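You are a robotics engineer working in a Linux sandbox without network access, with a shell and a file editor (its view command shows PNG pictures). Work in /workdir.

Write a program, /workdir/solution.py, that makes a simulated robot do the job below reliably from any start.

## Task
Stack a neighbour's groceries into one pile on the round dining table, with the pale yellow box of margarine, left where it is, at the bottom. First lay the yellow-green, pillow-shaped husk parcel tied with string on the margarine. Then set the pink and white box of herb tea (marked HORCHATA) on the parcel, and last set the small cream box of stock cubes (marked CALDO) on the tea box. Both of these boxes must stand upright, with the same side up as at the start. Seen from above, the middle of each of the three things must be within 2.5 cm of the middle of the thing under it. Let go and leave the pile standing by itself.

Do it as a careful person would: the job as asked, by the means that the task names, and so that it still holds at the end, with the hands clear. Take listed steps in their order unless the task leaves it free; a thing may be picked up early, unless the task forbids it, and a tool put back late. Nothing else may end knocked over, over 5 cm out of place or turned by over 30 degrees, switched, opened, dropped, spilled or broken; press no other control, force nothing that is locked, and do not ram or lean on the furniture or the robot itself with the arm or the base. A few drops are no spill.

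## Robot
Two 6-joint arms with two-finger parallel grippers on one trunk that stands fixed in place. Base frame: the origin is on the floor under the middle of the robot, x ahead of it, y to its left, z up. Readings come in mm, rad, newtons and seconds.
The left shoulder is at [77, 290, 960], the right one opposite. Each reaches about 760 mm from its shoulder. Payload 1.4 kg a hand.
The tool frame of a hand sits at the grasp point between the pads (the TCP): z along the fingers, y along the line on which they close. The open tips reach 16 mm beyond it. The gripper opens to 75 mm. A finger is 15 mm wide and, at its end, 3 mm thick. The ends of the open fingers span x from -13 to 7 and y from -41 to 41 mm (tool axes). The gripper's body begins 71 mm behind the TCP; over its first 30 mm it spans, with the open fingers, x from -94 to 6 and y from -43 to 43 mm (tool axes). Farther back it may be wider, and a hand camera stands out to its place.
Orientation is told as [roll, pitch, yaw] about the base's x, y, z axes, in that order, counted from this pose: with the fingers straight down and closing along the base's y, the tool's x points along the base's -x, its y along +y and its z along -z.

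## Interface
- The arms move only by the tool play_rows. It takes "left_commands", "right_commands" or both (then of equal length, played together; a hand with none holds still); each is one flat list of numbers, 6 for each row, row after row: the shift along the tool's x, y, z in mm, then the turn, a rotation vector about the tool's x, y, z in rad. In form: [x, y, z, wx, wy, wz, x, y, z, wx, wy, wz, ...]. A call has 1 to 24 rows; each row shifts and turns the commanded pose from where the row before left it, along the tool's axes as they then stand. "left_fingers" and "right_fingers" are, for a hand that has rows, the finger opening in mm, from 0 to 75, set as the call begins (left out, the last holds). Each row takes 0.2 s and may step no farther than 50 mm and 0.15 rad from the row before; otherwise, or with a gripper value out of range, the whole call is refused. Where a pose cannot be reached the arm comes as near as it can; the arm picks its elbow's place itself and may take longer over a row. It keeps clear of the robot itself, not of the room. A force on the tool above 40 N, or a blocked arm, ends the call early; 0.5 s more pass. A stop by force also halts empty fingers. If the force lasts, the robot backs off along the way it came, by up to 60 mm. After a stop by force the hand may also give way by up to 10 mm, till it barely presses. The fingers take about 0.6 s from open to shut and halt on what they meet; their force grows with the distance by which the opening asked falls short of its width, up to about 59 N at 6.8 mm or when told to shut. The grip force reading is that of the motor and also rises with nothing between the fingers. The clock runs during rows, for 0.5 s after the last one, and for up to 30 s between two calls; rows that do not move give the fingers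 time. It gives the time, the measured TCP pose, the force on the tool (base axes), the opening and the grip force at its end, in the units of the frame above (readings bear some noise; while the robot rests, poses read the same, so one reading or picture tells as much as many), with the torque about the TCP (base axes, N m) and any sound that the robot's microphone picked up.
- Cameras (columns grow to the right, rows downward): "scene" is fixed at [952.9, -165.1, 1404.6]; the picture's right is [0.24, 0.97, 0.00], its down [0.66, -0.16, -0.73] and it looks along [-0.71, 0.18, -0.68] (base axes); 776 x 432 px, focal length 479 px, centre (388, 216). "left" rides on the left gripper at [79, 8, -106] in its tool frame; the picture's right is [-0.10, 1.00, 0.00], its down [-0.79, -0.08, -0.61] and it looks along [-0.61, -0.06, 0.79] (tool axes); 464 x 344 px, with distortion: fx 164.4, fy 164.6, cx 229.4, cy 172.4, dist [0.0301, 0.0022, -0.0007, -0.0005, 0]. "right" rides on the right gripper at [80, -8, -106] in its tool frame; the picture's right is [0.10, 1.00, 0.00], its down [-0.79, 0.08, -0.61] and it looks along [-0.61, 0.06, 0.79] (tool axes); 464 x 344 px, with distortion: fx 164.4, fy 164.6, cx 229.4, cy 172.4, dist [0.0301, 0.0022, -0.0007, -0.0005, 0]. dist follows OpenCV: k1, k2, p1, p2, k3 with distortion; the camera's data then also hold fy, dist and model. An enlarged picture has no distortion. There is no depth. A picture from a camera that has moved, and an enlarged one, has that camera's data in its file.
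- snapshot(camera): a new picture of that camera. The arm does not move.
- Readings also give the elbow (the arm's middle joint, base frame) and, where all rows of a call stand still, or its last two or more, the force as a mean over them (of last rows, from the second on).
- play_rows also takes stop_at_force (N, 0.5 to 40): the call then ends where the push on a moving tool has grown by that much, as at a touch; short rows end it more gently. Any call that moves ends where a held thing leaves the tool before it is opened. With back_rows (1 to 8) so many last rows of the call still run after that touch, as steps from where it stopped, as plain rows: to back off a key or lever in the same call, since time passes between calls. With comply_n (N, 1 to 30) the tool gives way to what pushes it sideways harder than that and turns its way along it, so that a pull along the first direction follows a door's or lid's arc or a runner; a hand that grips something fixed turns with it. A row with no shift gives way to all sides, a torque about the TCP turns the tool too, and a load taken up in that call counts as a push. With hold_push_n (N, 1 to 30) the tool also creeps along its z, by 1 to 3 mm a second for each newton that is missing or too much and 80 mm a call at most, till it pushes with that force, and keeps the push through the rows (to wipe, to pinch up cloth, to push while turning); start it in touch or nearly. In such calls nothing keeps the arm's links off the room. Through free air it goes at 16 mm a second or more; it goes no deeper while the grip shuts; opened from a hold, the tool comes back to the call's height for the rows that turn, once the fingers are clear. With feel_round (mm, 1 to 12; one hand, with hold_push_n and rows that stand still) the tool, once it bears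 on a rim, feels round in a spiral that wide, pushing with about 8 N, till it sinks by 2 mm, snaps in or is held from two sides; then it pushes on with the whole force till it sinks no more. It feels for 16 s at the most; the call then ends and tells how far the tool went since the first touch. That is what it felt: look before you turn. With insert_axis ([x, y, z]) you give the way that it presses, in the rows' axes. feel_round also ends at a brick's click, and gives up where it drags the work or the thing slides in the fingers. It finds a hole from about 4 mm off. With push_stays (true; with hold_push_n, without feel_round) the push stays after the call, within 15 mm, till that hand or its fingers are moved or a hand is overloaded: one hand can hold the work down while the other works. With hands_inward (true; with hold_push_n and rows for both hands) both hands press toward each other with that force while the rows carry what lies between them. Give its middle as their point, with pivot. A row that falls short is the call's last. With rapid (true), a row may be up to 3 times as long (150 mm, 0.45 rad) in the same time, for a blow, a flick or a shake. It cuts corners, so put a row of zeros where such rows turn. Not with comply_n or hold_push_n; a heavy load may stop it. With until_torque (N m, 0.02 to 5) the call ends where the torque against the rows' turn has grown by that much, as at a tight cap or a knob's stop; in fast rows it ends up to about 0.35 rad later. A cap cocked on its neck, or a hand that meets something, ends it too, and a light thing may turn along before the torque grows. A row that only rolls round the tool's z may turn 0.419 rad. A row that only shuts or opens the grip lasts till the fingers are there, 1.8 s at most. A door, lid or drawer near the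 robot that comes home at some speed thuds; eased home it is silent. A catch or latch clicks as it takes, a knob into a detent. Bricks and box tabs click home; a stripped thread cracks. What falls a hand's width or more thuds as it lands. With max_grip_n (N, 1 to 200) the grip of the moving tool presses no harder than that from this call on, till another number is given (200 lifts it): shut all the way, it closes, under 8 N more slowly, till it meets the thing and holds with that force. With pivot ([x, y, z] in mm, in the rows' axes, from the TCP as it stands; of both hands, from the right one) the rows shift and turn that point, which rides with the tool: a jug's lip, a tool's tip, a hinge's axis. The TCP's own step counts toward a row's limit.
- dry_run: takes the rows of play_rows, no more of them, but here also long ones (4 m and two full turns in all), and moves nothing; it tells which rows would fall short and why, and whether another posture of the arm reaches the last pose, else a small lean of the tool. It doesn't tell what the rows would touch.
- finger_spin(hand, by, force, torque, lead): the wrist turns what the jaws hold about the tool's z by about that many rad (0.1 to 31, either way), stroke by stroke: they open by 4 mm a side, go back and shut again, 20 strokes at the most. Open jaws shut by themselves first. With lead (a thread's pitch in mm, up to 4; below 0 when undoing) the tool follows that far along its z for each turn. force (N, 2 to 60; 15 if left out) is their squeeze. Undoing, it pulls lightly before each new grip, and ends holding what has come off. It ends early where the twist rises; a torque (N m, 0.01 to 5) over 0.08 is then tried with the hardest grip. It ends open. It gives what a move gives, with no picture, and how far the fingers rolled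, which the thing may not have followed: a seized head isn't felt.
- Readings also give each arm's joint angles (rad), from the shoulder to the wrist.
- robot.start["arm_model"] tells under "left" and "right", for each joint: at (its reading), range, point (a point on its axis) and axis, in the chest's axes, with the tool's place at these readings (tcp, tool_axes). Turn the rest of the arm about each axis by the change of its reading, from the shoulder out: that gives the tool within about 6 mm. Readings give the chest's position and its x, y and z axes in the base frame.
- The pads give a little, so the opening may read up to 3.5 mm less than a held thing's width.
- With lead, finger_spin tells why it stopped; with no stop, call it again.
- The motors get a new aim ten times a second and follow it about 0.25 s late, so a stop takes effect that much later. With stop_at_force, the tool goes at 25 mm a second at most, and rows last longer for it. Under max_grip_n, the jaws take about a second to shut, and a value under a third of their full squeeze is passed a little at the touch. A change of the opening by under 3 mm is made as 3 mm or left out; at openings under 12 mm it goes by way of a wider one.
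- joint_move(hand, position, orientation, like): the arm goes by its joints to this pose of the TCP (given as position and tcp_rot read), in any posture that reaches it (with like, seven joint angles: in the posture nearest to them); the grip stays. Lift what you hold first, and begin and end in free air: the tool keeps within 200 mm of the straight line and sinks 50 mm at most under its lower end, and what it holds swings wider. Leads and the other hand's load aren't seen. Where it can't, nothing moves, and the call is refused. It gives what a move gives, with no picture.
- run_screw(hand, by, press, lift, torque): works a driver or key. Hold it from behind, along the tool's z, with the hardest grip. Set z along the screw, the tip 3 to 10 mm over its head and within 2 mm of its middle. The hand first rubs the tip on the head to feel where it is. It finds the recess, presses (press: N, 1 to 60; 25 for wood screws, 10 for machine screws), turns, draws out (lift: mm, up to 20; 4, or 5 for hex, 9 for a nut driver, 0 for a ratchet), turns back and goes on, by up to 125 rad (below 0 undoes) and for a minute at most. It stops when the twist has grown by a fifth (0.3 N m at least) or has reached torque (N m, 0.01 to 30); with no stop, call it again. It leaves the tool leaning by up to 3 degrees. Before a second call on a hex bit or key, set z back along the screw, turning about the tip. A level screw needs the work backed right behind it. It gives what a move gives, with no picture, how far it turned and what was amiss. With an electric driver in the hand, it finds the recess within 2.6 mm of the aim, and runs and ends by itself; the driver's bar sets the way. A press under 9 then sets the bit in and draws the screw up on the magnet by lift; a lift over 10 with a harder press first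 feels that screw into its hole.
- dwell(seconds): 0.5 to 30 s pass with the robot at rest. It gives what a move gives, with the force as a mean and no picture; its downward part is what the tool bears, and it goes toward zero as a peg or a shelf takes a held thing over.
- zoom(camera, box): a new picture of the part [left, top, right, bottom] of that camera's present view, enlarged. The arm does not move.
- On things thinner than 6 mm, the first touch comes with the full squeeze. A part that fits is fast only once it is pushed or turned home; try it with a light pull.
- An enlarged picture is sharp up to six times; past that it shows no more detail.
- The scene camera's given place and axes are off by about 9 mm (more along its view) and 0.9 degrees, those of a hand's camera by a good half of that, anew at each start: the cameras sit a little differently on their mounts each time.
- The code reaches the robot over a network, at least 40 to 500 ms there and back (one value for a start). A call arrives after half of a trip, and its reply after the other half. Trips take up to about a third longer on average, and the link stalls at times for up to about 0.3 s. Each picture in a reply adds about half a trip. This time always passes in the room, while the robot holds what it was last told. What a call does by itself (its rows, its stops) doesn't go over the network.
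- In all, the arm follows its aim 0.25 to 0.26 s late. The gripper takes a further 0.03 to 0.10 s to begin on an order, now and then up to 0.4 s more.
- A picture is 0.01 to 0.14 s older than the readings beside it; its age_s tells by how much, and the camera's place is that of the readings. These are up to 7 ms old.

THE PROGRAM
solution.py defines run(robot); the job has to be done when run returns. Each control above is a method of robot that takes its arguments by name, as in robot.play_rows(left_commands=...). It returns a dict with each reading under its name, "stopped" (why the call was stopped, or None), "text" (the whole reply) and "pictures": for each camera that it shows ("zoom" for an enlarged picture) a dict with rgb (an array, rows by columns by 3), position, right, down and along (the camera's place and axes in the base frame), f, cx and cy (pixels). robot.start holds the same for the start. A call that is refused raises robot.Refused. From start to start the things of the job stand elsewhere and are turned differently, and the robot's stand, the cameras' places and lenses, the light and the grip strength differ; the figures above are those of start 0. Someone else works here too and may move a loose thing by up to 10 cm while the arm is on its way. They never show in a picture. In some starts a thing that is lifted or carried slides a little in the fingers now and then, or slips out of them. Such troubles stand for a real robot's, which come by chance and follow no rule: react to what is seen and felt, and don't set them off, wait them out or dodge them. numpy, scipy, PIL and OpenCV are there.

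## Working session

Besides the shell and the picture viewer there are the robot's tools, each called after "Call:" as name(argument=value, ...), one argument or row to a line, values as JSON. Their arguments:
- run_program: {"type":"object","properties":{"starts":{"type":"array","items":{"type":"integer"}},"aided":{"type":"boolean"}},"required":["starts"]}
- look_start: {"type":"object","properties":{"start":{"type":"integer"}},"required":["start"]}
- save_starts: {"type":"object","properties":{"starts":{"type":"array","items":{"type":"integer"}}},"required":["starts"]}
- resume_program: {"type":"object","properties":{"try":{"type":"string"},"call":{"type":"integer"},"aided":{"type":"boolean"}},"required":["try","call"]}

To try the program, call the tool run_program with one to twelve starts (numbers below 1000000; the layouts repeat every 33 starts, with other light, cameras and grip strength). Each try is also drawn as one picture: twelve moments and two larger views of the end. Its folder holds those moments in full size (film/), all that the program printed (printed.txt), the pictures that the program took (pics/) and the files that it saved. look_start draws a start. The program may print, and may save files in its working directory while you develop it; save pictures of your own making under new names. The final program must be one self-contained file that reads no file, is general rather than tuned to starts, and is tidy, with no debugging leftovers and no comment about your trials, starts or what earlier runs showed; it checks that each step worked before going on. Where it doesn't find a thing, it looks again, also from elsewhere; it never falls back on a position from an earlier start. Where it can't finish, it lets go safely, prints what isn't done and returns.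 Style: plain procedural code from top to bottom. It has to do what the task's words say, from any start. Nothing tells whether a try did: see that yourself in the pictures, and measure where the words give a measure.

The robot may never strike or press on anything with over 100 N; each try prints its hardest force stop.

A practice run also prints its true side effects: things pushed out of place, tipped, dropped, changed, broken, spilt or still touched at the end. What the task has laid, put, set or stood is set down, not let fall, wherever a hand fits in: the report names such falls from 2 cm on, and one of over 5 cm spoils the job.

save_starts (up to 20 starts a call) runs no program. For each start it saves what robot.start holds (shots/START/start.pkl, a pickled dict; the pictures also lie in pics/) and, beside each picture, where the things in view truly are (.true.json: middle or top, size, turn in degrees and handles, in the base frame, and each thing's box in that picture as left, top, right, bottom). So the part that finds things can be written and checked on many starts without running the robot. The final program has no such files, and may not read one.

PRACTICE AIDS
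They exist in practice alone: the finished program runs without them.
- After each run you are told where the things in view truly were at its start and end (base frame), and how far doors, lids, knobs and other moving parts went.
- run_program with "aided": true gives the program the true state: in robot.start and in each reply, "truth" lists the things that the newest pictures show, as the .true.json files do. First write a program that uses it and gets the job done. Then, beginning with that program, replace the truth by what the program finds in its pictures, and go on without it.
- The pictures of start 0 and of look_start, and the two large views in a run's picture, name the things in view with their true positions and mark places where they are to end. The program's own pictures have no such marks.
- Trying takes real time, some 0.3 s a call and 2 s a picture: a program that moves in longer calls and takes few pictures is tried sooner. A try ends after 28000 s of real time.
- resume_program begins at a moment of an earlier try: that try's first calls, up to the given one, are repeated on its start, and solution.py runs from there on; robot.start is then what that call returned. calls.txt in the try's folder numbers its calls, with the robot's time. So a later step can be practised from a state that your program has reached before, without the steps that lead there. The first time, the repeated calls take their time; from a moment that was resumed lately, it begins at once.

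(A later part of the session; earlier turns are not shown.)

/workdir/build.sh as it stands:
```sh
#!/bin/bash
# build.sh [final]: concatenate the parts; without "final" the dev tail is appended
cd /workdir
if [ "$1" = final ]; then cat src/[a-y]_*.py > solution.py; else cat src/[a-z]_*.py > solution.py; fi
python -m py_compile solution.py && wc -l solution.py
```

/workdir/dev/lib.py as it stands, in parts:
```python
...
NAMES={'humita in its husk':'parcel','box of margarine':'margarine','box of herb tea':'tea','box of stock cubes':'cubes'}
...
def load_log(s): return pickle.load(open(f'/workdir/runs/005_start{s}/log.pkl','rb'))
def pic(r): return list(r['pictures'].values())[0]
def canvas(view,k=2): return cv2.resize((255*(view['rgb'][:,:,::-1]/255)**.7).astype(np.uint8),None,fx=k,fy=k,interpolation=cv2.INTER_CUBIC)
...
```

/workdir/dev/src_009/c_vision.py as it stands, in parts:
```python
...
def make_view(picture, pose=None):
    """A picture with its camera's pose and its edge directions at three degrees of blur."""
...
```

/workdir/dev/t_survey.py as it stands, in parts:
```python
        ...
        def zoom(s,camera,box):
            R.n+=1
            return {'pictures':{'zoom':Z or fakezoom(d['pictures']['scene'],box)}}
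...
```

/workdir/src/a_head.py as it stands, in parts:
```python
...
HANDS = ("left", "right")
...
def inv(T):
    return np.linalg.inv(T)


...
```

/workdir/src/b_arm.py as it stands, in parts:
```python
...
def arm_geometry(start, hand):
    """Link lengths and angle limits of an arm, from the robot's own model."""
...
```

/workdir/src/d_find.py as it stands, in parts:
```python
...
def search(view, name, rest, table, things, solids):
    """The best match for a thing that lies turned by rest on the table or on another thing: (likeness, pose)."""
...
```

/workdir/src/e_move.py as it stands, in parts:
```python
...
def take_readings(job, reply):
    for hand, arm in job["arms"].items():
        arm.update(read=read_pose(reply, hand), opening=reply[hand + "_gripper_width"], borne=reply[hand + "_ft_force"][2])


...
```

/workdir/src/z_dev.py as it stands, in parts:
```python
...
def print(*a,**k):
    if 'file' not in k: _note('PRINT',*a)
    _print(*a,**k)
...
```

View /workdir/runs/012_start55/film.png

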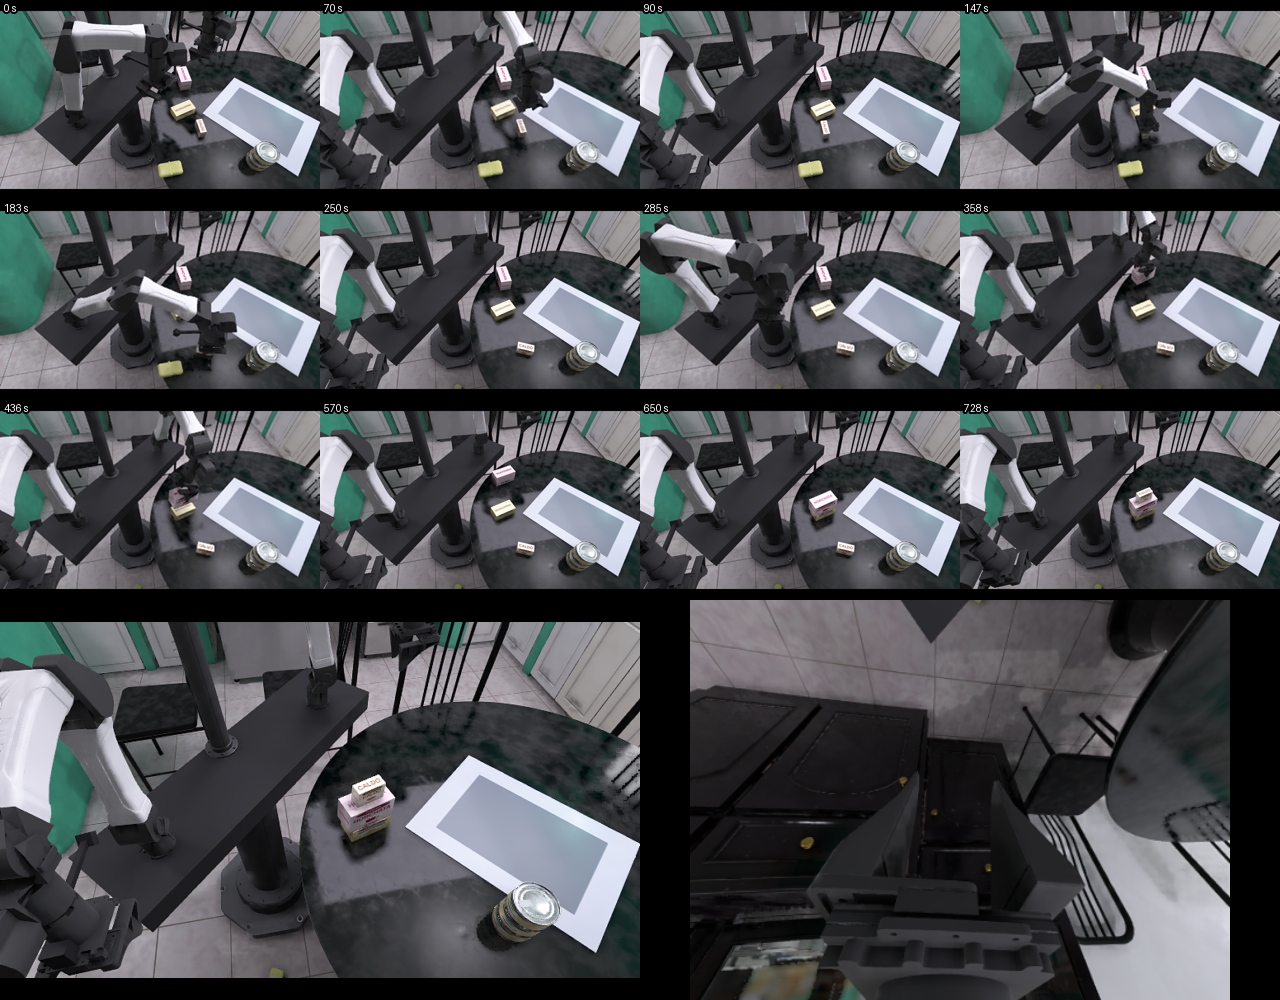

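```bash
cd /workdir; for s in 62 37; do grep "truth" runs/012_start$s/dev.txt | tail -1; grep "FORCED" runs/012_start$s/dev.txt; done; ls runs/012_start62/pics | tail -12; ls runs/012_start37/pics | tail -12; cd dev; python - <<'E'
import cv2,glob,numpy as np
ims=[]
for s in (62,37):
    z=sorted(glob.glob(f'/workdir/runs/012_start{s}/pics/*zoom.png'))
    l=sorted(glob.glob(f'/workdir/runs/012_start{s}/pics/*left.png'))
    for f in (z[-1],l[-1]): ims.append(cv2.resize(cv2.imread(f),(760,560)))
cv2.imwrite('v.png',np.vstack([np.hstack(ims[:2]),np.hstack(ims[2:])]))
E
```

```text
[182]    truth p[338.0, 94.0]z805.0y-61.0t0 m[338.0, 94.0]z760.0y29.0t0 t[391.0, 43.0]z760.0y21.0t70 c[354.0, -30.0]z760.0y-139.0t0
[97] FORCED DROP at [374.5, 12.1, 926.4]
[190]    truth p[496.0, 33.0]z805.0y-41.0t0 m[497.0, 32.0]z760.0y48.0t0 t[496.0, 30.0]z833.0y18.0t0 c[534.0, 157.0]z765.0y58.0t90
[105] FORCED DROP at [495.5, 35.3, 987.1]
205_zoom.json
205_zoom.png
206_scene.json
206_scene.png
207_zoom.json
207_zoom.png
208_scene.json
208_scene.png
209_right.json
209_right.png
210_right.json
210_right.png
214_zoom.json
214_zoom.png
215_scene.json
215_scene.png
216_zoom.json
216_zoom.png
217_scene.json
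217_scene.png
218_right.json
218_right.png
219_right.json
219_right.png
```

View /workdir/dev/v.png

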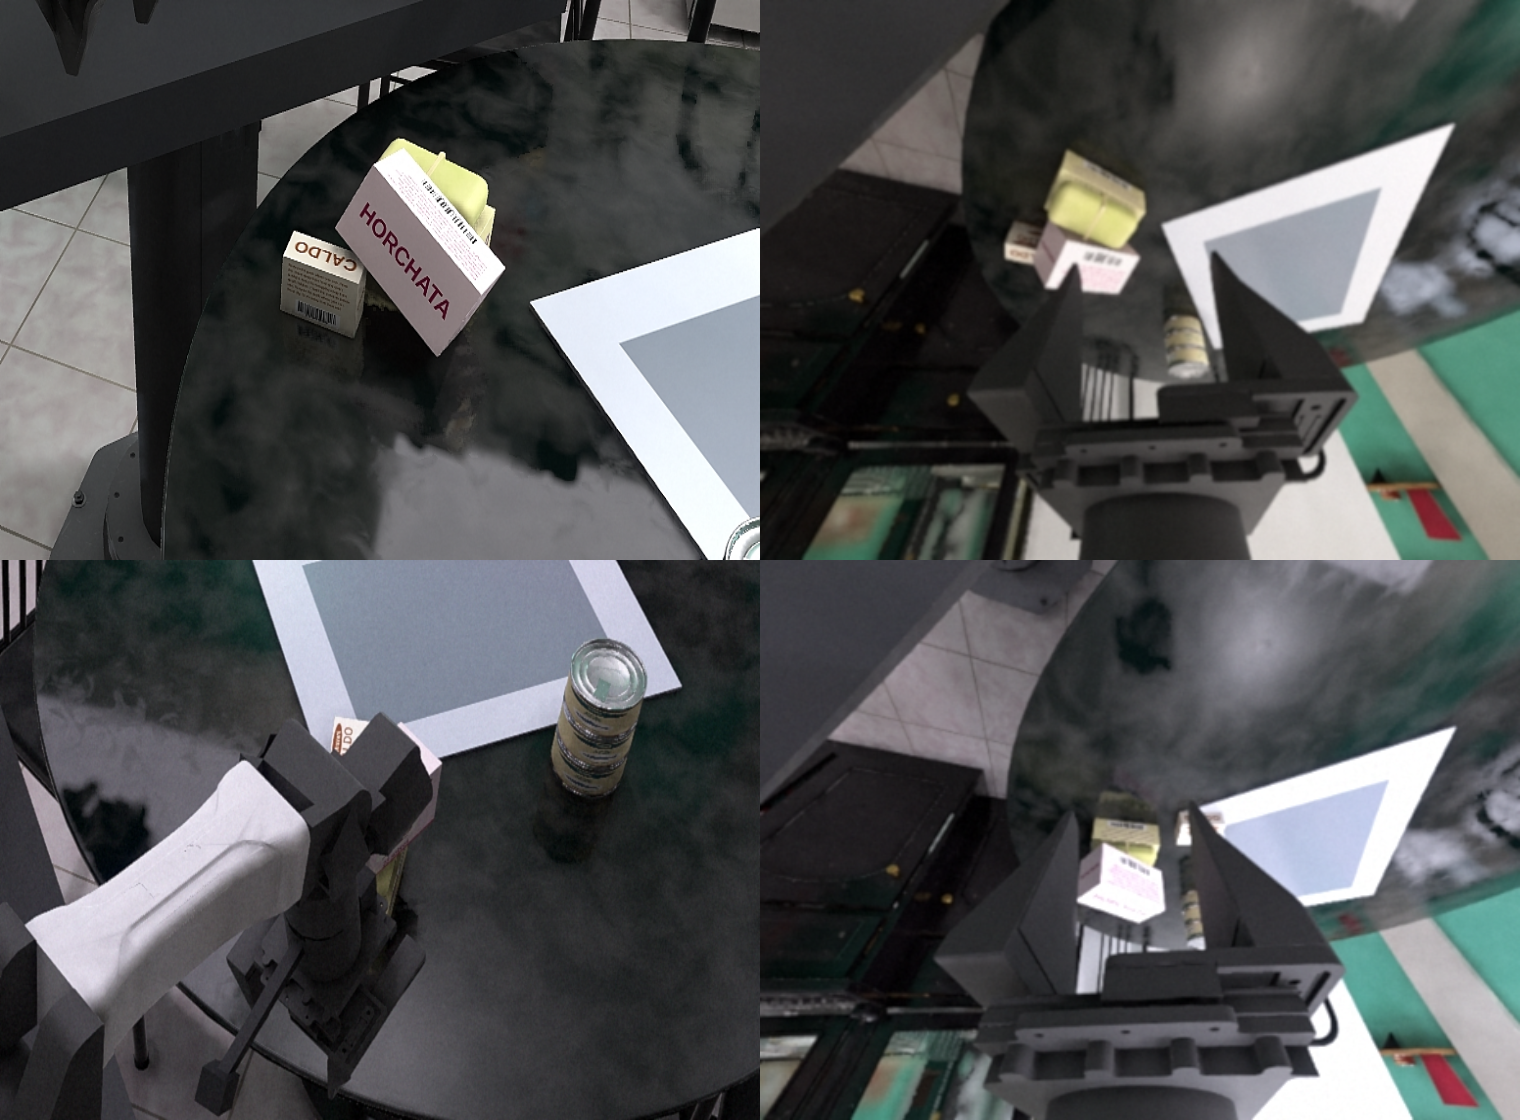

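```bash
cd /workdir; grep -v "route\|landing\|spots" runs/012_start47/dev.txt | cut -c1-200 | awk '/SET cubes tea/{n++} n>=2' | head -60
```

```text
[225] === SET cubes tea
[226]    rows right {} w 0.0 F 2.5 stopped in row 12 (right hand): the held thing left the tool; the commanded pose is now the measured one
[226]    extra {'stopped in row 12 (right hand)': 'the held thing left the tool; the commanded pose is now the measured one'}
[226] PRINT the cubes slipped out of the fingers
[227]    rows right {} w 0.0 F 2.5 
[228]    rows right {'right_fingers': 58.0} w 57.7 F 0.2 
[229] follow r d [-42.8 -37.5  75.8] err [ 0.4  0.3 -8.3] [-0.5  0.7 -0.3] z1039.0 F [0.0, 1.4, -3.0] w57.7 m61
[230] follow r d [-157.7 -458.6  -39. ] err [2.9 1.4 1.4] [ 0.5 -0.8  1.1] z1001.4 F [-3.0, 2.7, -2.6] w57.7 m49
[231]    truth p[529.0, -56.0]z805.0y-46.0t0 m[527.0, -58.0]z760.0y-136.0t0 t[528.0, -57.0]z833.0y-135.0t0 c[465.0, 62.0]z760.0y29.0t0
[231] SCENE m[506.2 -53.1 782.5]44~1.5 p[505.6 -47.2 819. ]45~1.5 t[507.7 -51.6 868. ]45~1.5/8.00 1.1s
[232]    truth p[529.0, -56.0]z805.0y-46.0t0 m[527.0, -58.0]z760.0y-136.0t0 t[528.0, -57.0]z833.0y-135.0t0 c[465.0, 62.0]z760.0y29.0t0
[232] search cubes 0.63 [442.  68. 785.] 4.0s
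[232] search cubes 0.22 [211. 392. 775.]Y+ 3.4s
[232] search cubes 0.34 [202. 376. 795.]X- 3.8s
[233]    truth p[529.0, -56.0]z805.0y-46.0t0 m[527.0, -58.0]z760.0y-136.0t0 t[528.0, -57.0]z833.0y-135.0t0 c[465.0, 62.0]z760.0y29.0t0
[233] search cubes 0.71 [442.  68. 785.] 3.7s
[234]    truth p[529.0, -56.0]z805.0y-46.0t0 m[527.0, -58.0]z760.0y-136.0t0 t[528.0, -57.0]z833.0y-135.0t0 c[465.0, 62.0]z760.0y29.0t0
[234] SCENE m[506.2 -53.1 782.5]44~1.5 p[505.6 -47.2 819. ]45~1.5 t[507.8 -51.5 868. ]45~1.5/8.43 c[442.7  68.1 785. ]29~1.5/0.87 0.8s
[235]    truth p[529.0, -56.0]z805.0y-46.0t0 m[527.0, -58.0]z760.0y-136.0t0 t[528.0, -57.0]z833.0y-135.0t0 c[465.0, 62.0]z760.0y29.0t0
[235] === PICK cubes right to tea cost0.3 tilt35 w30 [-5.1  0.   0.8] 58.0 yaw45
[237] follow r d [ 168.7  524.1 -111.5] err [ 6.8 -7.2  1.3] [ 0.6 -0.1 -0.7] z891.2 F [-3.7, -3.9, -1.3] w57.7 m93
[238] follow r d [-6.8  7.2 -1.3] err [0.6 1.  0.3] [-0.2 -0.  -0. ] z890.2 F [-3.3, -3.4, -1.4] w57.7 m90
[239]    truth p[529.0, -56.0]z805.0y-46.0t0 m[527.0, -58.0]z760.0y-136.0t0 t[528.0, -57.0]z833.0y-135.0t0 c[465.0, 62.0]z760.0y29.0t0
[239] FIX r 14 chg [ 0.3 -4.8  2. ] [-0.2  1.7 -0. ] shift [-25.    9.4   5. ] [ 1.6 -1.6 -5.1] m0.83 p0.70 t0.88 c0.78 2.9s
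[240] follow r d [-17.   -6.  -30.2] err [-0.5 -0.4 -8.8] [-0.9  1.4  0. ] z853.8 F [3.2, 3.4, -1.1] w57.7 m119
[241] follow r d [0.5 0.4 8.8] err [-0.5  0.1 -0.7] [-0.1  0.   0. ] z861.9 F [3.0, 2.4, -1.1] w57.7 m123
[242] follow r d [ 15.4   8.4 -23.9] err [-2.7  1.2  9.3] [ 0.6 -0.8 -0.1] z847.3 F [-3.7, -2.8, 0.6] w57.7 m116
[243] follow r d [ 2.7 -1.2 -9.3] err [0.9 0.3 0.9] [ 0.2 -0.5 -0.3] z838.9 F [-3.2, -1.7, 0.8] w57.7 m115
[244]    truth p[529.0, -56.0]z805.0y-46.0t0 m[527.0, -58.0]z760.0y-136.0t0 t[528.0, -57.0]z833.0y-135.0t0 c[465.0, 62.0]z760.0y29.0t0
[244] FIX r 4 chg [-2.7  1.9  0.1] [ 0.  -0.1  0.1] shift [-27.7  11.3   5. ] [ 1.6 -1.6 -5.1] m0.78 p0.54 t0.84 c0.74 0.4s
[245] follow r d [ 4.9 -0.9 -5.2] err [2.8 0.8 0.3] [0.1 0.1 0.2] z834.2 F [-2.5, -1.8, 0.7] w57.7 m108
[246] follow r d [-2.8 -0.8 -0.3] err [ 1.4  0.3 -1. ] [0.1 0.2 0.3] z832.9 F [0.9, 1.6, 1.0] w57.7 m109
[247] follow r d [ 10.5   6.4 -18.4] err [-3.4 -1.6 -0.2] [-0.5  0.5 -0. ] z814.3 F [-4.4, -3.0, 0.9] w57.7 m102
[248] follow r d [ 15.9   8.7 -20.4] err [ 0.2 -0.2  0.8] [ 0.1 -0.2 -0.4] z794.7 F [-4.2, -2.9, 0.9] w57.7 m92
[249] follow r d [ 3.3  2.1 -6.5] err [ 0.5 -0.2  0.5] [-0.  -0.2  0. ] z788.7 F [-4.4, -2.9, 1.0] w57.7 m88
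[250]    truth p[529.0, -56.0]z805.0y-46.0t0 m[527.0, -58.0]z760.0y-136.0t0 t[528.0, -57.0]z833.0y-135.0t0 c[465.0, 62.0]z760.0y29.0t0
[250] FIX r 2 chg [-0.5 -0.1 -0.9] [-0.1  0.2 -0. ] shift [-28.2  11.2   4.1] [ 1.5 -1.4 -5.1] m0.90 t0.92 c0.72 0.4s
[251] follow r d [ 2.   0.7 -2.4] err [-0.2 -0.8 -0.4] [-0.2  0.1 -0.1] z785.4 F [-4.8, -3.5, 0.9] w57.7 m87
[252]    rows right {'right_fingers': 0.0, 'max_grip_n': 9.0} w 29.2 F 9.1 
[253]    rows right {} w 29.2 F 9.4 
[254] follow r d [ 0.  0. 30.] err [ -7.6  -7.3 -24.4] [-1.7  2.4  0.1] z792.2 F [-0.1, 0.5, -4.8] w29.2 m83
[255] follow r d [ 7.6  7.3 24.4] err [-0.7 -0.4  0.1] [-0.1  0.4  0.1] z816.7 F [1.9, 1.2, -2.0] w29.2 m80
[256]    truth p[529.0, -56.0]z805.0y-46.0t0 m[527.0, -58.0]z760.0y-136.0t0 t[528.0, -57.0]z833.0y-135.0t0 c[463.0, 62.0]z789.0y30.0t1
[256] LOAD cubes chg [ 0.1 -0.2 -0.6 -0.2  0.1  0. ] 0.76 at [441.3  68.3 815.9] foot790.6 tilt3.9
[256] picked cubes right to tea cost0.3 tilt35 w30 [-5.1  0.   0.8] 58.0 yaw45
[256] === SET cubes tea
[257] follow r d [  4.  -57.1 156.9] err [-1.8  0.7  3.7] [ 0.4 -0.5 -0.4] z977.6 F [5.2, 3.3, -1.2] w29.2 m57
[258]    truth p[529.0, -56.0]z805.0y-46.0t0 m[527.0, -58.0]z760.0y-136.0t0 t[528.0, -57.0]z833.0y-135.0t0 c[465.0, 6.0]z945.0y45.0t2
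[258] LOAD cubes chg [ 2.  -0.1  3.  -0.  -2.7  0. ] 0.74 at [442.7  12.6 973.1] foot946.1 tilt5.2
[258] FIX r 14 chg [ 3.6 -1.3 -0.7] [-0.8  0.6 -0. ] shift [-24.5   9.9   3.4] [ 0.7 -0.9 -5.1] p0.67 t0.90 2.2s
[259] follow r d [ 62.5 -63.1   5.7] err [ 1.2 -1.2 12.3] [ 0.9 -1.5  0.1] z995.1 F [-7.3, -2.2, -4.9] w29.2 m22
[260] follow r d [ -1.2   1.2 -12.3] err [-0.  -0.6  1.7] [0.3 0.1 0.4] z984.5 F [-4.5, -2.4, -1.6] w29.2 m21
[261]    truth p[529.0, -56.0]z805.0y-46.0t0 m[527.0, -58.0]z760.0y-136.0t0 t[528.0, -57.0]z833.0y-135.0t0 c[528.0, -60.0]z954.0y45.0t1
[261] LOAD cubes chg [-0.3 -0.   0.3 -0.   0.1  0. ] 0.80 at [508.1 -51.9 980. ] foot954.9 tilt3.9
[261] FIX r 4 chg [ 2.1 -1.8 -1.1] [-0.2 -0.2  0.1] shift [-22.5   8.    2.3] [ 0.5 -1.1 -5. ] t0.84 0.3s
[262] follow r d [ -1.8   2.  -32.8] err [  1.2  -2.3 -11. ] [-0.5  1.4  0.2] z939.9 F [4.5, 1.5, 0.8] w29.2 m36
[263] follow r d [-1.2  2.3 11. ] err [ 0.  -0.1 -3.8] [-0.2  0.4 -0.2] z947.1 F [5.3, 1.5, -0.4] w29.2 m38
[264] follow r d [-0.   0.1  3.8] err [-0.6  0.6 -0.8] [-0.  -0.2 -0.1] z950.1 F [2.9, 0.9, -1.0] w29.2 m39
[265]    truth p[529.0, -56.0]z805.0y-46.0t0 m[527.0, -58.0]z760.0y-136.0t0 t[528.0, -57.0]z833.0y-135.0t0 c[525.0, -58.0]z920.0y45.0t1
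[265] LOAD cubes chg [-0.1 -0.   0.1  0.   0.   0. ] 0.78 at [507.2 -50.8 945.4] foot920.3 tilt4.0
```

```bash
cd /workdir; grep -v "route\|landing\|spots" runs/012_start47/dev.txt | cut -c1-200 | awk -F'[][]' '$2>264' | head -30; echo; grep -v "route\|landing\|spots\|follow" runs/012_start47/dev.txt | cut -c1-200 | awk -F'[][]' '$2>110 && $2<226' | grep -v "FIX\|search" | awk '!/truth/ || (NR%3==0)' | cut -c1-180
```

```text
[265]    truth p[529.0, -56.0]z805.0y-46.0t0 m[527.0, -58.0]z760.0y-136.0t0 t[528.0, -57.0]z833.0y-135.0t0 c[525.0, -58.0]z920.0y45.0t1
[265] LOAD cubes chg [-0.1 -0.   0.1  0.   0.   0. ] 0.78 at [507.2 -50.8 945.4] foot920.3 tilt4.0
[265] FIX r 2 chg [ 0.2 -0.1 -0.1] [-0.1 -0.   0. ] shift [-22.3   7.9   2.2] [ 0.4 -1.2 -5. ] t0.76 0.2s
[266] follow r d [ 0.9 -0.8 -7.3] err [ 0.3 -0.2  4. ] [-0.  -0.2 -0.1] z947.0 F [4.0, 1.9, 0.2] w29.2 m41
[267] follow r d [-0.3  0.2 -9. ] err [0.3 0.6 0.5] [-0.  -0.2 -0.1] z938.5 F [6.5, 2.6, 0.2] w29.2 m44
[268]    truth p[529.0, -56.0]z805.0y-46.0t0 m[527.0, -58.0]z760.0y-136.0t0 t[528.0, -57.0]z833.0y-135.0t0 c[525.0, -57.0]z909.0y45.0t0
[268] LOAD cubes chg [ 0.2 -0.1 -0.1  0.   0.  -0. ] 0.75 at [507.9 -50.8 933.8] foot908.6 tilt4.0
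[268] FIX r 2 chg [-0.4  0.3  0. ] [-0.2  0.1  0. ] shift [-22.6   8.3   2.2] [ 0.2 -1.1 -5. ] t0.73 0.2s
[269] follow r d [ 0.   0.  -5.8] err [ 0.7 -0.9 -0.1] [ 0. -0. -0.] z932.9 F [5.7, 1.8, -0.1] w29.2 m47
[270] follow r d [ 0.  0. -3.] err [0.5 0.7 2.6] [ 0.1 -0.3  0.1] z932.5 F [7.5, 3.7, 1.5] w29.2 m48
[271]    rows right {'right_fingers': 55.0} w 55.1 F 0.0 
[272] follow r d [-37.1 -36.2  79.2] err [ 0.9  2.7 -3. ] [ 0.2 -0.4  0.1] z1008.8 F [-0.8, 1.2, -2.3] w55.1 m50
[273]    truth p[529.0, -56.0]z805.0y-46.0t0 m[527.0, -58.0]z760.0y-136.0t0 t[528.0, -57.0]z833.0y-135.0t0 c[526.0, -56.0]z903.0y45.0t0
[273] FIX r 4 chg [0.3 0.6 0.4] [-0.2  0.3 -0. ] shift [-22.3   8.8   2.6] [ 0.  -0.8 -5. ] m0.58 t0.75 c0.80 0.3s
[273] things m[506.4 -53.1 782.5]44~1.5 p[505.2 -47.3 819. ]45~1.5 t[508.4 -51.9 868. ]45~1.5/8.43 c[506.4 -51.1 928. ]46~2.5/1.16
[274] follow r d [-233.9 -392.    -9.1] err [ 4.6 -0.9  3.4] [ 0.4 -1.3  0.8] z1003.4 F [-0.8, 1.6, -2.4] w55.1 m50
[275]    truth p[529.0, -56.0]z805.0y-46.0t0 m[527.0, -58.0]z760.0y-136.0t0 t[528.0, -57.0]z833.0y-135.0t0 c[526.0, -56.0]z903.0y45.0t0
[275] SCENE m[506.5 -53.2 782.5]44~1.5 p[505.2 -47.3 819. ]45~1.5 t[508.2 -51.4 868. ]45~1.5/8.43 c[506.2 -50.  928. ]46~1.5/1.60 0.4s
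[275] PRINT The pile stands.

[112] LOAD tea chg [-0.1  0.   0.  -0.2 -0.2  0.1] 0.78 at [507.8 -52.4 918.1] foot882.9 tilt2.6
[114]    truth p[529.0, -56.0]z805.0y-46.0t0 m[527.0, -58.0]z760.0y-136.0t0 t[527.0, -57.0]z852.0y-135.0t0 c[481.0, 64.0]z760.0y-45.0t0
[114] LOAD tea chg [-0.6  0.  -0.8 -0.1 -0.9 -0. ] 0.75 at [506.8 -51.2 885.2] foot849.5 tilt2.8
[117] LOAD tea chg [ 0.1  0.1 -0.2  0.  -0.  -0. ] 0.76 at [507.3 -51.3 877. ] foot841.4 tilt3.0
[121]    rows right {'right_fingers': 75.0} w 75.1 F 0.1 
[123] things c[457.6  68.4 785. ]135~1.5/2.89 m[504.7 -54.3 782.5]44~1.5 p[507.2 -51.9 819. ]45~1.5 t[506.1 -53.2 868. ]45~2.5/5.04
[126] SCENE c[457.9  68.4 785. ]135~1.5/3.68 m[505.  -54.2 782.5]44~1.5 p[507.  -51.5 819. ]45~1.5 t[506.6 -52.6 868. ]45~1.5/5.46 0.8s
[127]    truth p[529.0, -56.0]z805.0y-46.0t0 m[527.0, -58.0]z760.0y-136.0t0 t[528.0, -57.0]z833.0y-135.0t0 c[481.0, 64.0]z760.0y-45.0t0
[127] === PICK cubes left to tea cost1.2 tilt45 w30 [ 5.7 -0.  -0.2] 58.0 yaw165
[130]    truth p[529.0, -56.0]z805.0y-46.0t0 m[527.0, -58.0]z760.0y-136.0t0 t[528.0, -57.0]z833.0y-135.0t0 c[419.0, -13.0]z760.0y-51.0t0
[130] PRINT the cubes is no longer where it was
[131]    rows left {} w 75.1 F 0.0 
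[132]    rows left {'left_fingers': 58.0} w 57.0 F 0.1 
[135] SCENE m[505.4 -53.3 782.5]44~1.5 p[507.  -47.7 819. ]45~1.5 t[507.1 -51.7 868. ]45~1.5/5.88 0.8s
[136]    truth p[529.0, -56.0]z805.0y-46.0t0 m[527.0, -58.0]z760.0y-136.0t0 t[528.0, -57.0]z833.0y-135.0t0 c[419.0, -13.0]z760.0y-51.0t0
[137] SCENE m[505.6 -53.2 782.5]44~1.5 p[507.  -47.7 819. ]45~1.5 t[507.2 -51.5 868. ]45~1.5/6.30 c[396.6  -7.6 785. ]129~1.5/0.89 0.7s
[138]    truth p[529.0, -56.0]z805.0y-46.0t0 m[527.0, -58.0]z760.0y-136.0t0 t[528.0, -57.0]z833.0y-135.0t0 c[419.0, -13.0]z760.0y-51.0t0
[138] === PICK cubes right to tea cost0.3 tilt30 w30 [ 4.7 -0.   1.2] 58.0 yaw-155
[141]    rows right {'right_fingers': 58.0} w 57.0 F 0.0 
[153]    rows right {'right_fingers': 0.0, 'max_grip_n': 9.0} w 29.2 F 11.8 
[154]    rows right {} w 29.2 F 12.1 
[157] LOAD cubes chg [-0.5  0.2  0.8  0.   0.3  0.2] 0.81 at [398.5  -7.4 817. ] foot791.8 tilt3.2
[157] picked cubes right to tea cost0.3 tilt35 w30 [ 5.1 -0.   0.8] 58.0 yaw-135
[157] === SET cubes tea
[160] FORCED DROP at [458.8, -7.6, 970.3]
[162] PRINT the cubes slipped out of the fingers
[163]    rows right {} w 0.4 F 0.1 
[164]    rows right {'right_fingers': 58.0} w 57.7 F 0.1 
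[167] SCENE m[505.7 -53.  782.5]44~1.5 p[506.9 -47.8 819. ]45~1.5 t[507.3 -51.4 868. ]45~1.5/6.72 1.1s
[168]    truth p[529.0, -56.0]z805.0y-46.0t0 m[527.0, -58.0]z760.0y-136.0t0 t[528.0, -57.0]z833.0y-135.0t0 c[454.0, -1.0]z760.0y51.0t0
[169] SCENE m[505.8 -52.9 782.5]44~1.5 p[506.9 -47.8 819. ]45~1.5 t[507.4 -51.3 868. ]45~1.5/7.15 c[432.    4.1 785. ]51~1.5/0.67 0.8s
[170]    truth p[529.0, -56.0]z805.0y-46.0t0 m[527.0, -58.0]z760.0y-136.0t0 t[528.0, -57.0]z833.0y-135.0t0 c[454.0, -1.0]z760.0y51.0t0
[170] === PICK cubes left to [369.  89. 785.] cost7.1 tilt0 w30 [-2.  0.  3.] 44.0 yaw0
[173]    rows left {'left_fingers': 44.0} w 44.0 F 0.0 
[184]    rows left {'left_fingers': 0.0, 'max_grip_n': 9.0} w 29.2 F 11.2 
[185]    rows left {} w 29.2 F 11.8 
[188] LOAD cubes chg [-0.3 -0.4  0.5 -0.2  0.2 -0.2] 0.92 at [433.5   5.2 816.4] foot791.3 tilt2.1
[188] picked cubes left to [369.  89. 785.] cost6.5 tilt0 w30 [8.5 0.  3. ] 44.0 yaw0
[188] === SET cubes [369.  89. 785.]
[191]    truth p[529.0, -56.0]z805.0y-46.0t0 m[527.0, -58.0]z760.0y-136.0t0 t[528.0, -57.0]z833.0y-135.0t0 c[392.0, 84.0]z801.0y0.0t2
[191] LOAD cubes chg [ 0.   0.1  0.1 -0.  -0.1  0.2] 0.92 at [371.6  89.9 825.9] foot799.8 tilt2.5
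[194] LOAD cubes chg [ 0. -0.  0.  0. -0.  0.] 0.92 at [369.4  88.8 801.4] foot776.3 tilt2.0
[197] LOAD cubes chg [-0. -0. -0. -0. -0.  0.] 0.93 at [369.9  89.1 790.7] foot765.5 tilt2.2
[201]    rows left {'left_fingers': 55.0} w 55.1 F 0.0 
[203] things m[506.5 -53.4 782.5]45~1.5 p[505.8 -47.4 819. ]45~1.5 t[507.1 -51.6 868. ]45~1.5/7.15 c[370.3  88.3 785. ]0~2.5/1.15
[205]    truth p[529.0, -56.0]z805.0y-46.0t0 m[527.0, -58.0]z760.0y-136.0t0 t[528.0, -57.0]z833.0y-135.0t0 c[392.0, 84.0]z760.0y0.0t0
[205] SCENE m[506.  -53.1 782.5]44~1.5 p[505.8 -47.4 819. ]45~1.5 t[507.6 -51.5 868. ]45~1.5/7.57 c[368.9  89.3 785. ]-0~1.5/1.96 0.5s
[206] === PICK cubes right to tea cost0.3 tilt35 w30 [-5.1  0.   0.8] 58.0 yaw45
[219]    truth p[529.0, -56.0]z805.0y-46.0t0 m[527.0, -58.0]z760.0y-136.0t0 t[528.0, -57.0]z833.0y-135.0t0 c[392.0, 84.0]z760.0y0.0t0
[221]    rows right {'right_fingers': 0.0, 'max_grip_n': 9.0} w 29.2 F 11.0 
[222]    rows right {} w 29.2 F 11.4 
[225]    truth p[529.0, -56.0]z805.0y-46.0t0 m[527.0, -58.0]z760.0y-136.0t0 t[528.0, -57.0]z833.0y-135.0t0 c[391.0, 87.0]z789.0y1.0t1
[225] LOAD cubes chg [-0.8  0.   1.1 -0.1  0.3  0.1] 0.72 at [370.   93.2 815.1] foot789.7 tilt3.6
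[225] picked cubes right to tea cost0.3 tilt35 w30 [-5.1  0.   0.8] 58.0 yaw45
[225] === SET cubes tea
```

```bash
cd /workdir; ls runs/012_start47/; python - <<'E'
import glob,re
for f in sorted(glob.glob('/workdir/runs/0*_start*/dev.txt')):
    L=open(f).read().splitlines()
    tr=[(i,l) for i,l in enumerate(L) if 'truth' in l]
    for i,l in enumerate(L):
        m=re.search(r'PRINT the (\w+) slipped',l)
        if m:
            k=m[1][0];forced=[x for x in L[max(0,i-6):i] if 'FORCED' in x]
            def pos(l):
                q=re.search(r' %s\[(.*?), (.*?)\]z(\S+?)y(\S+?)t(\d+)'%k,l);return q and tuple(int(float(x)) for x in q.groups())
            before=[pos(x) for j,x in tr if j<i and pos(x)][-1:];after=[pos(x) for j,x in tr if j>i and pos(x)]
            heard=[x.split('extra')[1] for x in L[max(0,i-6):i+4] if 'heard' in x]
            a=after[0] if after else None;z=after[-1] if after else None
            print(f.split('/')[3],m[1],forced[0].split('at')[1] if forced else 'natural',before,a,z,int(((a[0]-z[0])**2+(a[1]-z[1])**2)**.5) if a else '',heard)
E
```

```text
calls.txt
dev.txt
dev_002_001.jpg
dev_004_002.jpg
dev_008_003.jpg
dev_010_004.jpg
dev_014_005.jpg
dev_019_006.jpg
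dev_027_007.jpg
dev_033_008.jpg
dev_035_009.jpg
dev_035_010.jpg
dev_037_011.jpg
dev_037_012.jpg
dev_040_013.jpg
dev_040_014.jpg
dev_043_015.jpg
dev_043_016.jpg
dev_050_017.jpg
dev_052_018.jpg
dev_055_019.jpg
dev_058_020.jpg
dev_063_021.jpg
dev_069_022.jpg
dev_073_023.jpg
dev_073_024.jpg
dev_077_025.jpg
dev_077_026.jpg
dev_080_027.jpg
dev_080_028.jpg
dev_085_029.jpg
dev_088_030.jpg
dev_091_031.jpg
dev_095_032.jpg
dev_101_033.jpg
dev_107_034.jpg
dev_110_035.jpg
dev_110_036.jpg
dev_112_037.jpg
dev_112_038.jpg
dev_114_039.jpg
dev_114_040.jpg
dev_117_041.jpg
dev_117_042.jpg
dev_123_043.jpg
dev_126_044.jpg
dev_129_045.jpg
dev_130_046.jpg
dev_135_047.jpg
dev_137_048.jpg
dev_140_049.jpg
dev_144_050.jpg
dev_149_051.jpg
dev_157_052.jpg
dev_167_053.jpg
dev_169_054.jpg
dev_172_055.jpg
dev_177_056.jpg
dev_182_057.jpg
dev_188_058.jpg
dev_191_059.jpg
dev_191_060.jpg
dev_194_061.jpg
dev_194_062.jpg
dev_197_063.jpg
dev_197_064.jpg
dev_203_065.jpg
dev_205_066.jpg
dev_209_067.jpg
dev_213_068.jpg
dev_219_069.jpg
dev_225_070.jpg
dev_231_071.jpg
dev_234_072.jpg
dev_239_073.jpg
dev_244_074.jpg
dev_250_075.jpg
dev_256_076.jpg
dev_258_077.jpg
dev_258_078.jpg
dev_261_079.jpg
dev_261_080.jpg
dev_265_081.jpg
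dev_265_082.jpg
dev_268_083.jpg
dev_268_084.jpg
dev_273_085.jpg
dev_275_086.jpg
film
film.png
log.pkl
pics
printed.txt
solution.py
008_start0 cubes natural [(545, 38, 760, -45, 0)] (542, 41, 760, -48, 0) (519, -24, 903, -26, 0) 68 []
008_start12 parcel natural [(491, -200, 760, -45, 0)] (489, -199, 760, -45, 0) (410, 18, 805, -47, 0) 230 []
008_start18 parcel natural [(489, -175, 789, -45, 1)] (484, -148, 760, -66, 0) (497, -11, 805, -104, 0) 137 []
008_start22 parcel natural [(480, -218, 789, -45, 0)] (484, -184, 760, -43, 0) (379, 60, 805, -29, 0) 265 []
009_start0 cubes natural [(545, 38, 781, -45, 2)] (547, 37, 760, -48, 0) (508, -20, 903, -35, 0) 69 []
009_start19 cubes natural [(395, 109, 788, -45, 0)] (401, 77, 760, 23, 90) (401, 77, 760, 23, 90) 0 [" {'heard': 'thud', 'stopped in row 14 (left hand)': 'the held thing left the tool; the commanded pose is now the measured one'}"]
010_start34 cubes natural [(405, 43, 791, -45, 0)] (410, 41, 760, -45, 0) (445, -65, 903, 159, 0) 111 []
010_start34 cubes  [453.4, -50.6, 988.5] [(470, 18, 954, -21, 0)] (476, 57, 760, -12, 83) (445, -65, 903, 159, 0) 125 []
010_start34 cubes natural [(476, 56, 790, -11, 87)] (409, 81, 760, 14, 90) (445, -65, 903, 159, 0) 150 []
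010_start35 cubes  [360.4, 15.1, 829.0] [(529, 19, 785, -45, 1)] (374, 8, 760, -118, 0) (583, -92, 903, 179, 0) 231 []
010_start36 cubes  [539.7, 103.3, 1007.6] [(453, 150, 767, -45, 1)] (493, 121, 760, -47, 0) (521, 17, 903, -15, 0) 107 []
010_start37 cubes  [494.4, 33.9, 987.9] [(494, 120, 952, -3, 0)] (458, 202, 760, 60, 90) (269, -176, 775, 81, 90) 422 []
010_start38 cubes  [425.4, 43.3, 975.9] [(413, -3, 788, -44, 1)] (405, 39, 760, -39, 0) (500, -73, 903, -11, 0) 146 []
010_start39 parcel  [486.6, 1.8, 889.9] [(599, -183, 790, -45, 0)] (528, -50, 805, -33, 0) (543, 1, 805, -54, 0) 53 []
010_start41 tea  [450.3, -134.7, 953.8] [(284, 83, 791, -45, 0)] (363, -58, 760, -111, 90) (489, -88, 833, -153, 0) 129 []
010_start42 cubes  [403.0, 14.8, 977.8] [(421, 96, 789, -45, 1)] (391, 62, 760, -68, 0) (501, 13, 903, -81, 0) 120 []
010_start44 tea  [399.2, 52.3, 925.3] [(322, 124, 790, -45, 0)] (378, 62, 760, -103, 0) (519, -21, 833, -133, 0) 163 []
010_start50 tea  [423.0, -65.6, 951.2] [(518, 230, 791, -90, 0)] (449, -10, 760, -70, 0) (510, -131, 833, -121, 0) 135 []
010_start64 parcel natural [(443, -87, 789, -45, 1)] (438, -86, 760, -46, 0) (520, 32, 805, -53, 0) 143 []
010_start64 tea  [489.6, 134.1, 930.7] [(291, 237, 783, -45, 1)] (427, 88, 760, -37, 90) (520, 33, 833, 37, 0) 108 []
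010_start64 cubes natural [(442, 175, 789, -44, 1)] (455, 160, 760, -23, 0) (519, 32, 903, 7, 0) 143 []
012_start37 cubes  [495.5, 35.3, 987.1] [(494, 117, 951, -2, 1)] (534, 157, 765, 58, 90) (534, 157, 765, 58, 90) 0 []
012_start45 parcel  [406.5, 30.8, 893.6] [(490, -199, 787, -45, 0)] (439, -38, 760, -45, 0) (422, 41, 805, -41, 0) 80 []
012_start47 cubes  [458.8, -7.6, 970.3] [(419, -12, 792, -51, 0)] (454, -1, 760, 51, 0) (526, -56, 903, 45, 0) 90 []
012_start47 cubes natural [(391, 87, 789, 1, 1)] (465, 62, 760, 29, 0) (526, -56, 903, 45, 0) 132 []
012_start53 tea  [417.8, -18.4, 926.0] [(277, 251, 784, -45, 1)] (312, -16, 760, -64, 90) (521, -50, 833, 111, 0) 211 []
012_start54 cubes  [577.2, 10.1, 1026.0] [(504, 77, 786, -45, 1)] (608, 80, 760, -29, 85) (403, 36, 760, -119, 0) 209 []
012_start55 parcel  [316.6, 63.0, 901.0] [(479, -218, 788, -45, 1)] None None  [" {'heard': 'thud'}"]
012_start57 cubes  [389.4, -9.2, 985.2] [(365, 163, 782, -43, 1)] (381, 45, 760, -60, 0) (381, 45, 760, -60, 0) 0 []
012_start58 tea  [616.0, 31.1, 963.0] [(366, 197, 783, -45, 1)] (603, 85, 760, -29, 86) (590, -68, 833, -48, 0) 153 []
012_start59 parcel natural [(501, -205, 787, -44, 1)] (517, -126, 760, -40, 0) (437, -9, 805, -40, 0) 141 []
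012_start59 tea  [436.9, -13.7, 940.7] [(366, 52, 926, -108, 1)] (324, -15, 760, -126, 90) (438, -9, 833, 50, 0) 114 []
012_start59 tea natural [(478, -135, 782, 80, 1)] (513, -67, 760, 50, 0) (438, -9, 833, 50, 0) 94 []
012_start61 tea  [464.9, 136.4, 930.1] [(264, 249, 784, -45, 1)] (448, 156, 760, -8, 5) (497, 27, 833, -9, 0) 137 []
012_start62 tea  [374.5, 12.1, 926.4] [(231, 220, 784, -45, 1)] (391, 43, 760, 21, 70) (391, 43, 760, 21, 70) 0 []
012_start65 cubes  [470.8, 60.9, 1001.8] [(438, 102, 788, -45, 1)] (425, 94, 760, -39, 0) (463, -29, 903, -35, 0) 128 []
```

```bash
cd /workdir
sed -n 200,208p runs/012_start47/calls.txt | cut -c1-120; printf 'def run(robot):\n    robot.dwell(seconds=1)\n' > solution.py
```

```text
200 448.1 s play_rows
201 449.9 s play_rows
202 452.7 s play_rows
203 452.8 s snapshot
204 458.1 s play_rows
205 458.1 s zoom
206 458.9 s snapshot
207 463.5 s play_rows
208 466.6 s play_rows
```

Call:
resume_program(
  try="012_start47",
  call=205,
)

```text
start 47: the program ran to its end; ended at 460 s after 1 calls; force stops 0; side effects: none; picture: runs/013_start47/film.png
truly, at the start (base frame, mm): humita in its husk middle [612.0, -140.0, 774.0], turned -45.0 degrees; box of margarine middle [527.0, -58.0, 782.0], turned -136.0 degrees; box of herb tea middle [302.0, 161.0, 795.0], turned -45.0 degrees; box of stock cubes middle [481.0, 64.0, 785.0], turned -45.0 degrees
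truly, at the end (base frame, mm): humita in its husk middle [529.0, -56.0, 819.0], turned -46.0 degrees; box of margarine middle [527.0, -58.0, 782.0], turned -136.0 degrees; box of herb tea middle [528.0, -57.0, 868.0], turned -135.0 degrees; box of stock cubes middle [392.0, 84.0, 785.0], turned 0.0 degrees
```

Call:
resume_program(
  try="012_start47",
  call=270,
)

```text
start 47: the program ran to its end; ended at 595 s after 1 calls; force stops 0; side effects: stock cubes was dropped, not set down; picture: runs/014_start47/film.png
truly, at the start (base frame, mm): humita in its husk middle [612.0, -140.0, 774.0], turned -45.0 degrees; box of margarine middle [527.0, -58.0, 782.0], turned -136.0 degrees; box of herb tea middle [302.0, 161.0, 795.0], turned -45.0 degrees; box of stock cubes middle [481.0, 64.0, 785.0], turned -45.0 degrees
truly, at the end (base frame, mm): humita in its husk middle [529.0, -56.0, 819.0], turned -46.0 degrees; box of margarine middle [527.0, -58.0, 782.0], turned -136.0 degrees; box of herb tea middle [528.0, -57.0, 868.0], turned -135.0 degrees; box of stock cubes middle [465.0, 6.0, 785.0], turned 43.0 degrees; tin of tuna middle [800.0, -13.0, 855.0], turned -53.0 degrees; tin of tuna middle [800.0, -13.0, 817.0], turned -26.0 degrees; tin of tuna middle [800.0, -13.0, 779.0], turned -45.0 degrees; hardboard table mat middle [750.0, 216.0, 762.0], turned -7.0 degrees
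```

Call:
resume_program(
  try="012_start47",
  call=273,
)

```text
start 47: the program ran to its end; ended at 600 s after 1 calls; force stops 0; side effects: stock cubes was dropped, not set down; picture: runs/015_start47/film.png
truly, at the start (base frame, mm): humita in its husk middle [612.0, -140.0, 774.0], turned -45.0 degrees; box of margarine middle [527.0, -58.0, 782.0], turned -136.0 degrees; box of herb tea middle [302.0, 161.0, 795.0], turned -45.0 degrees; box of stock cubes middle [481.0, 64.0, 785.0], turned -45.0 degrees
truly, at the end (base frame, mm): humita in its husk middle [529.0, -56.0, 819.0], turned -46.0 degrees; box of margarine middle [527.0, -58.0, 782.0], turned -136.0 degrees; box of herb tea middle [528.0, -57.0, 868.0], turned -135.0 degrees; box of stock cubes middle [465.0, 6.0, 785.0], turned 43.0 degrees; tin of tuna middle [800.0, -13.0, 855.0], turned -53.0 degrees; tin of tuna middle [800.0, -13.0, 817.0], turned -26.0 degrees; tin of tuna middle [800.0, -13.0, 779.0], turned -45.0 degrees
```

```bash
cd /workdir; ./build.sh; cp -r src dev/src_012; cat dev/ed.py
cat > dev/ds.py <<'E'
# dataset helper: scene pictures of logged runs with truth and arm solids
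from lib import *
def full_truth(L):
    return {NAMES[t['name']]:t for t in L if t['name'] in NAMES}
def replay(run,s):
    R=pickle.load(open(f'/workdir/runs/{run:03d}_start{s}/log.pkl','rb'));start=R[0][2]
    job={'arms':{h:arm_geometry(start,h) for h in HANDS},'things':{},'doubt':{},'scene':make_view(start['pictures']['scene'])}
    take_readings(job,start)
    for h,a in job['arms'].items():
        v=make_view(start['pictures'][h]);a.update(hand=h,holds=None,twist=np.eye(3),shift=np.zeros(3),nominal=inv(a['read'])@v['pose'],view=v,failed=[])
    tr=full_truth(start['truth'])
    for i,(k,kw,r) in enumerate(R):
        if k=='play_rows': take_readings(job,r)
        if r.get('truth'): tr.update(full_truth(r['truth']))
        if k in('zoom','snapshot'): yield i,job,k if k=='zoom' else kw['camera'],pic(r),dict(tr)
RUNS=sorted((int(f.split('/')[3][:3]),int(f.split('start')[1].split('/')[0])) for f in glob.glob('/workdir/runs/0*_start*/log.pkl') if int(f.split('/')[3][:3]) in (8,9,10,12))
E
cd dev; python - <<'E'
from ds import *
print(len(RUNS))
for i,job,cam,p,tr in replay(12,62):
    if i>175: print(i,cam,p['f'],p['rgb'].shape)
print(tr['tea'])
E
```

```text
1419 solution.py
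def sub(f,a,b,n=1):
    f='/workdir/src/'+f;s=open(f).read();assert s.count(a)>=1,(f,a);assert n!=1 or s.count(a)==1,(f,a,s.count(a));open(f,'w').write(s.replace(a,b))
def swap(f,start,end,new):
    f='/workdir/src/'+f;s=open(f).read();a=s.index(start);b=s.index(end,a+1) if end else len(s);open(f,'w').write(s[:a]+new+s[b:])
48
176 scene 545.6 (432, 776, 3)
177 zoom 935.2 (432, 776, 3)
178 scene 545.6 (432, 776, 3)
179 right 164.4 (344, 464, 3)
180 right 164.4 (344, 464, 3)
{'name': 'box of herb tea', 'centre': [391.0, 43.0, 819.0], 'size': [120.0, 60.0, 70.0], 'yaw': 21.0, 'tilt': 70, 'foot_top_z': [760.0, 879.0]}
```

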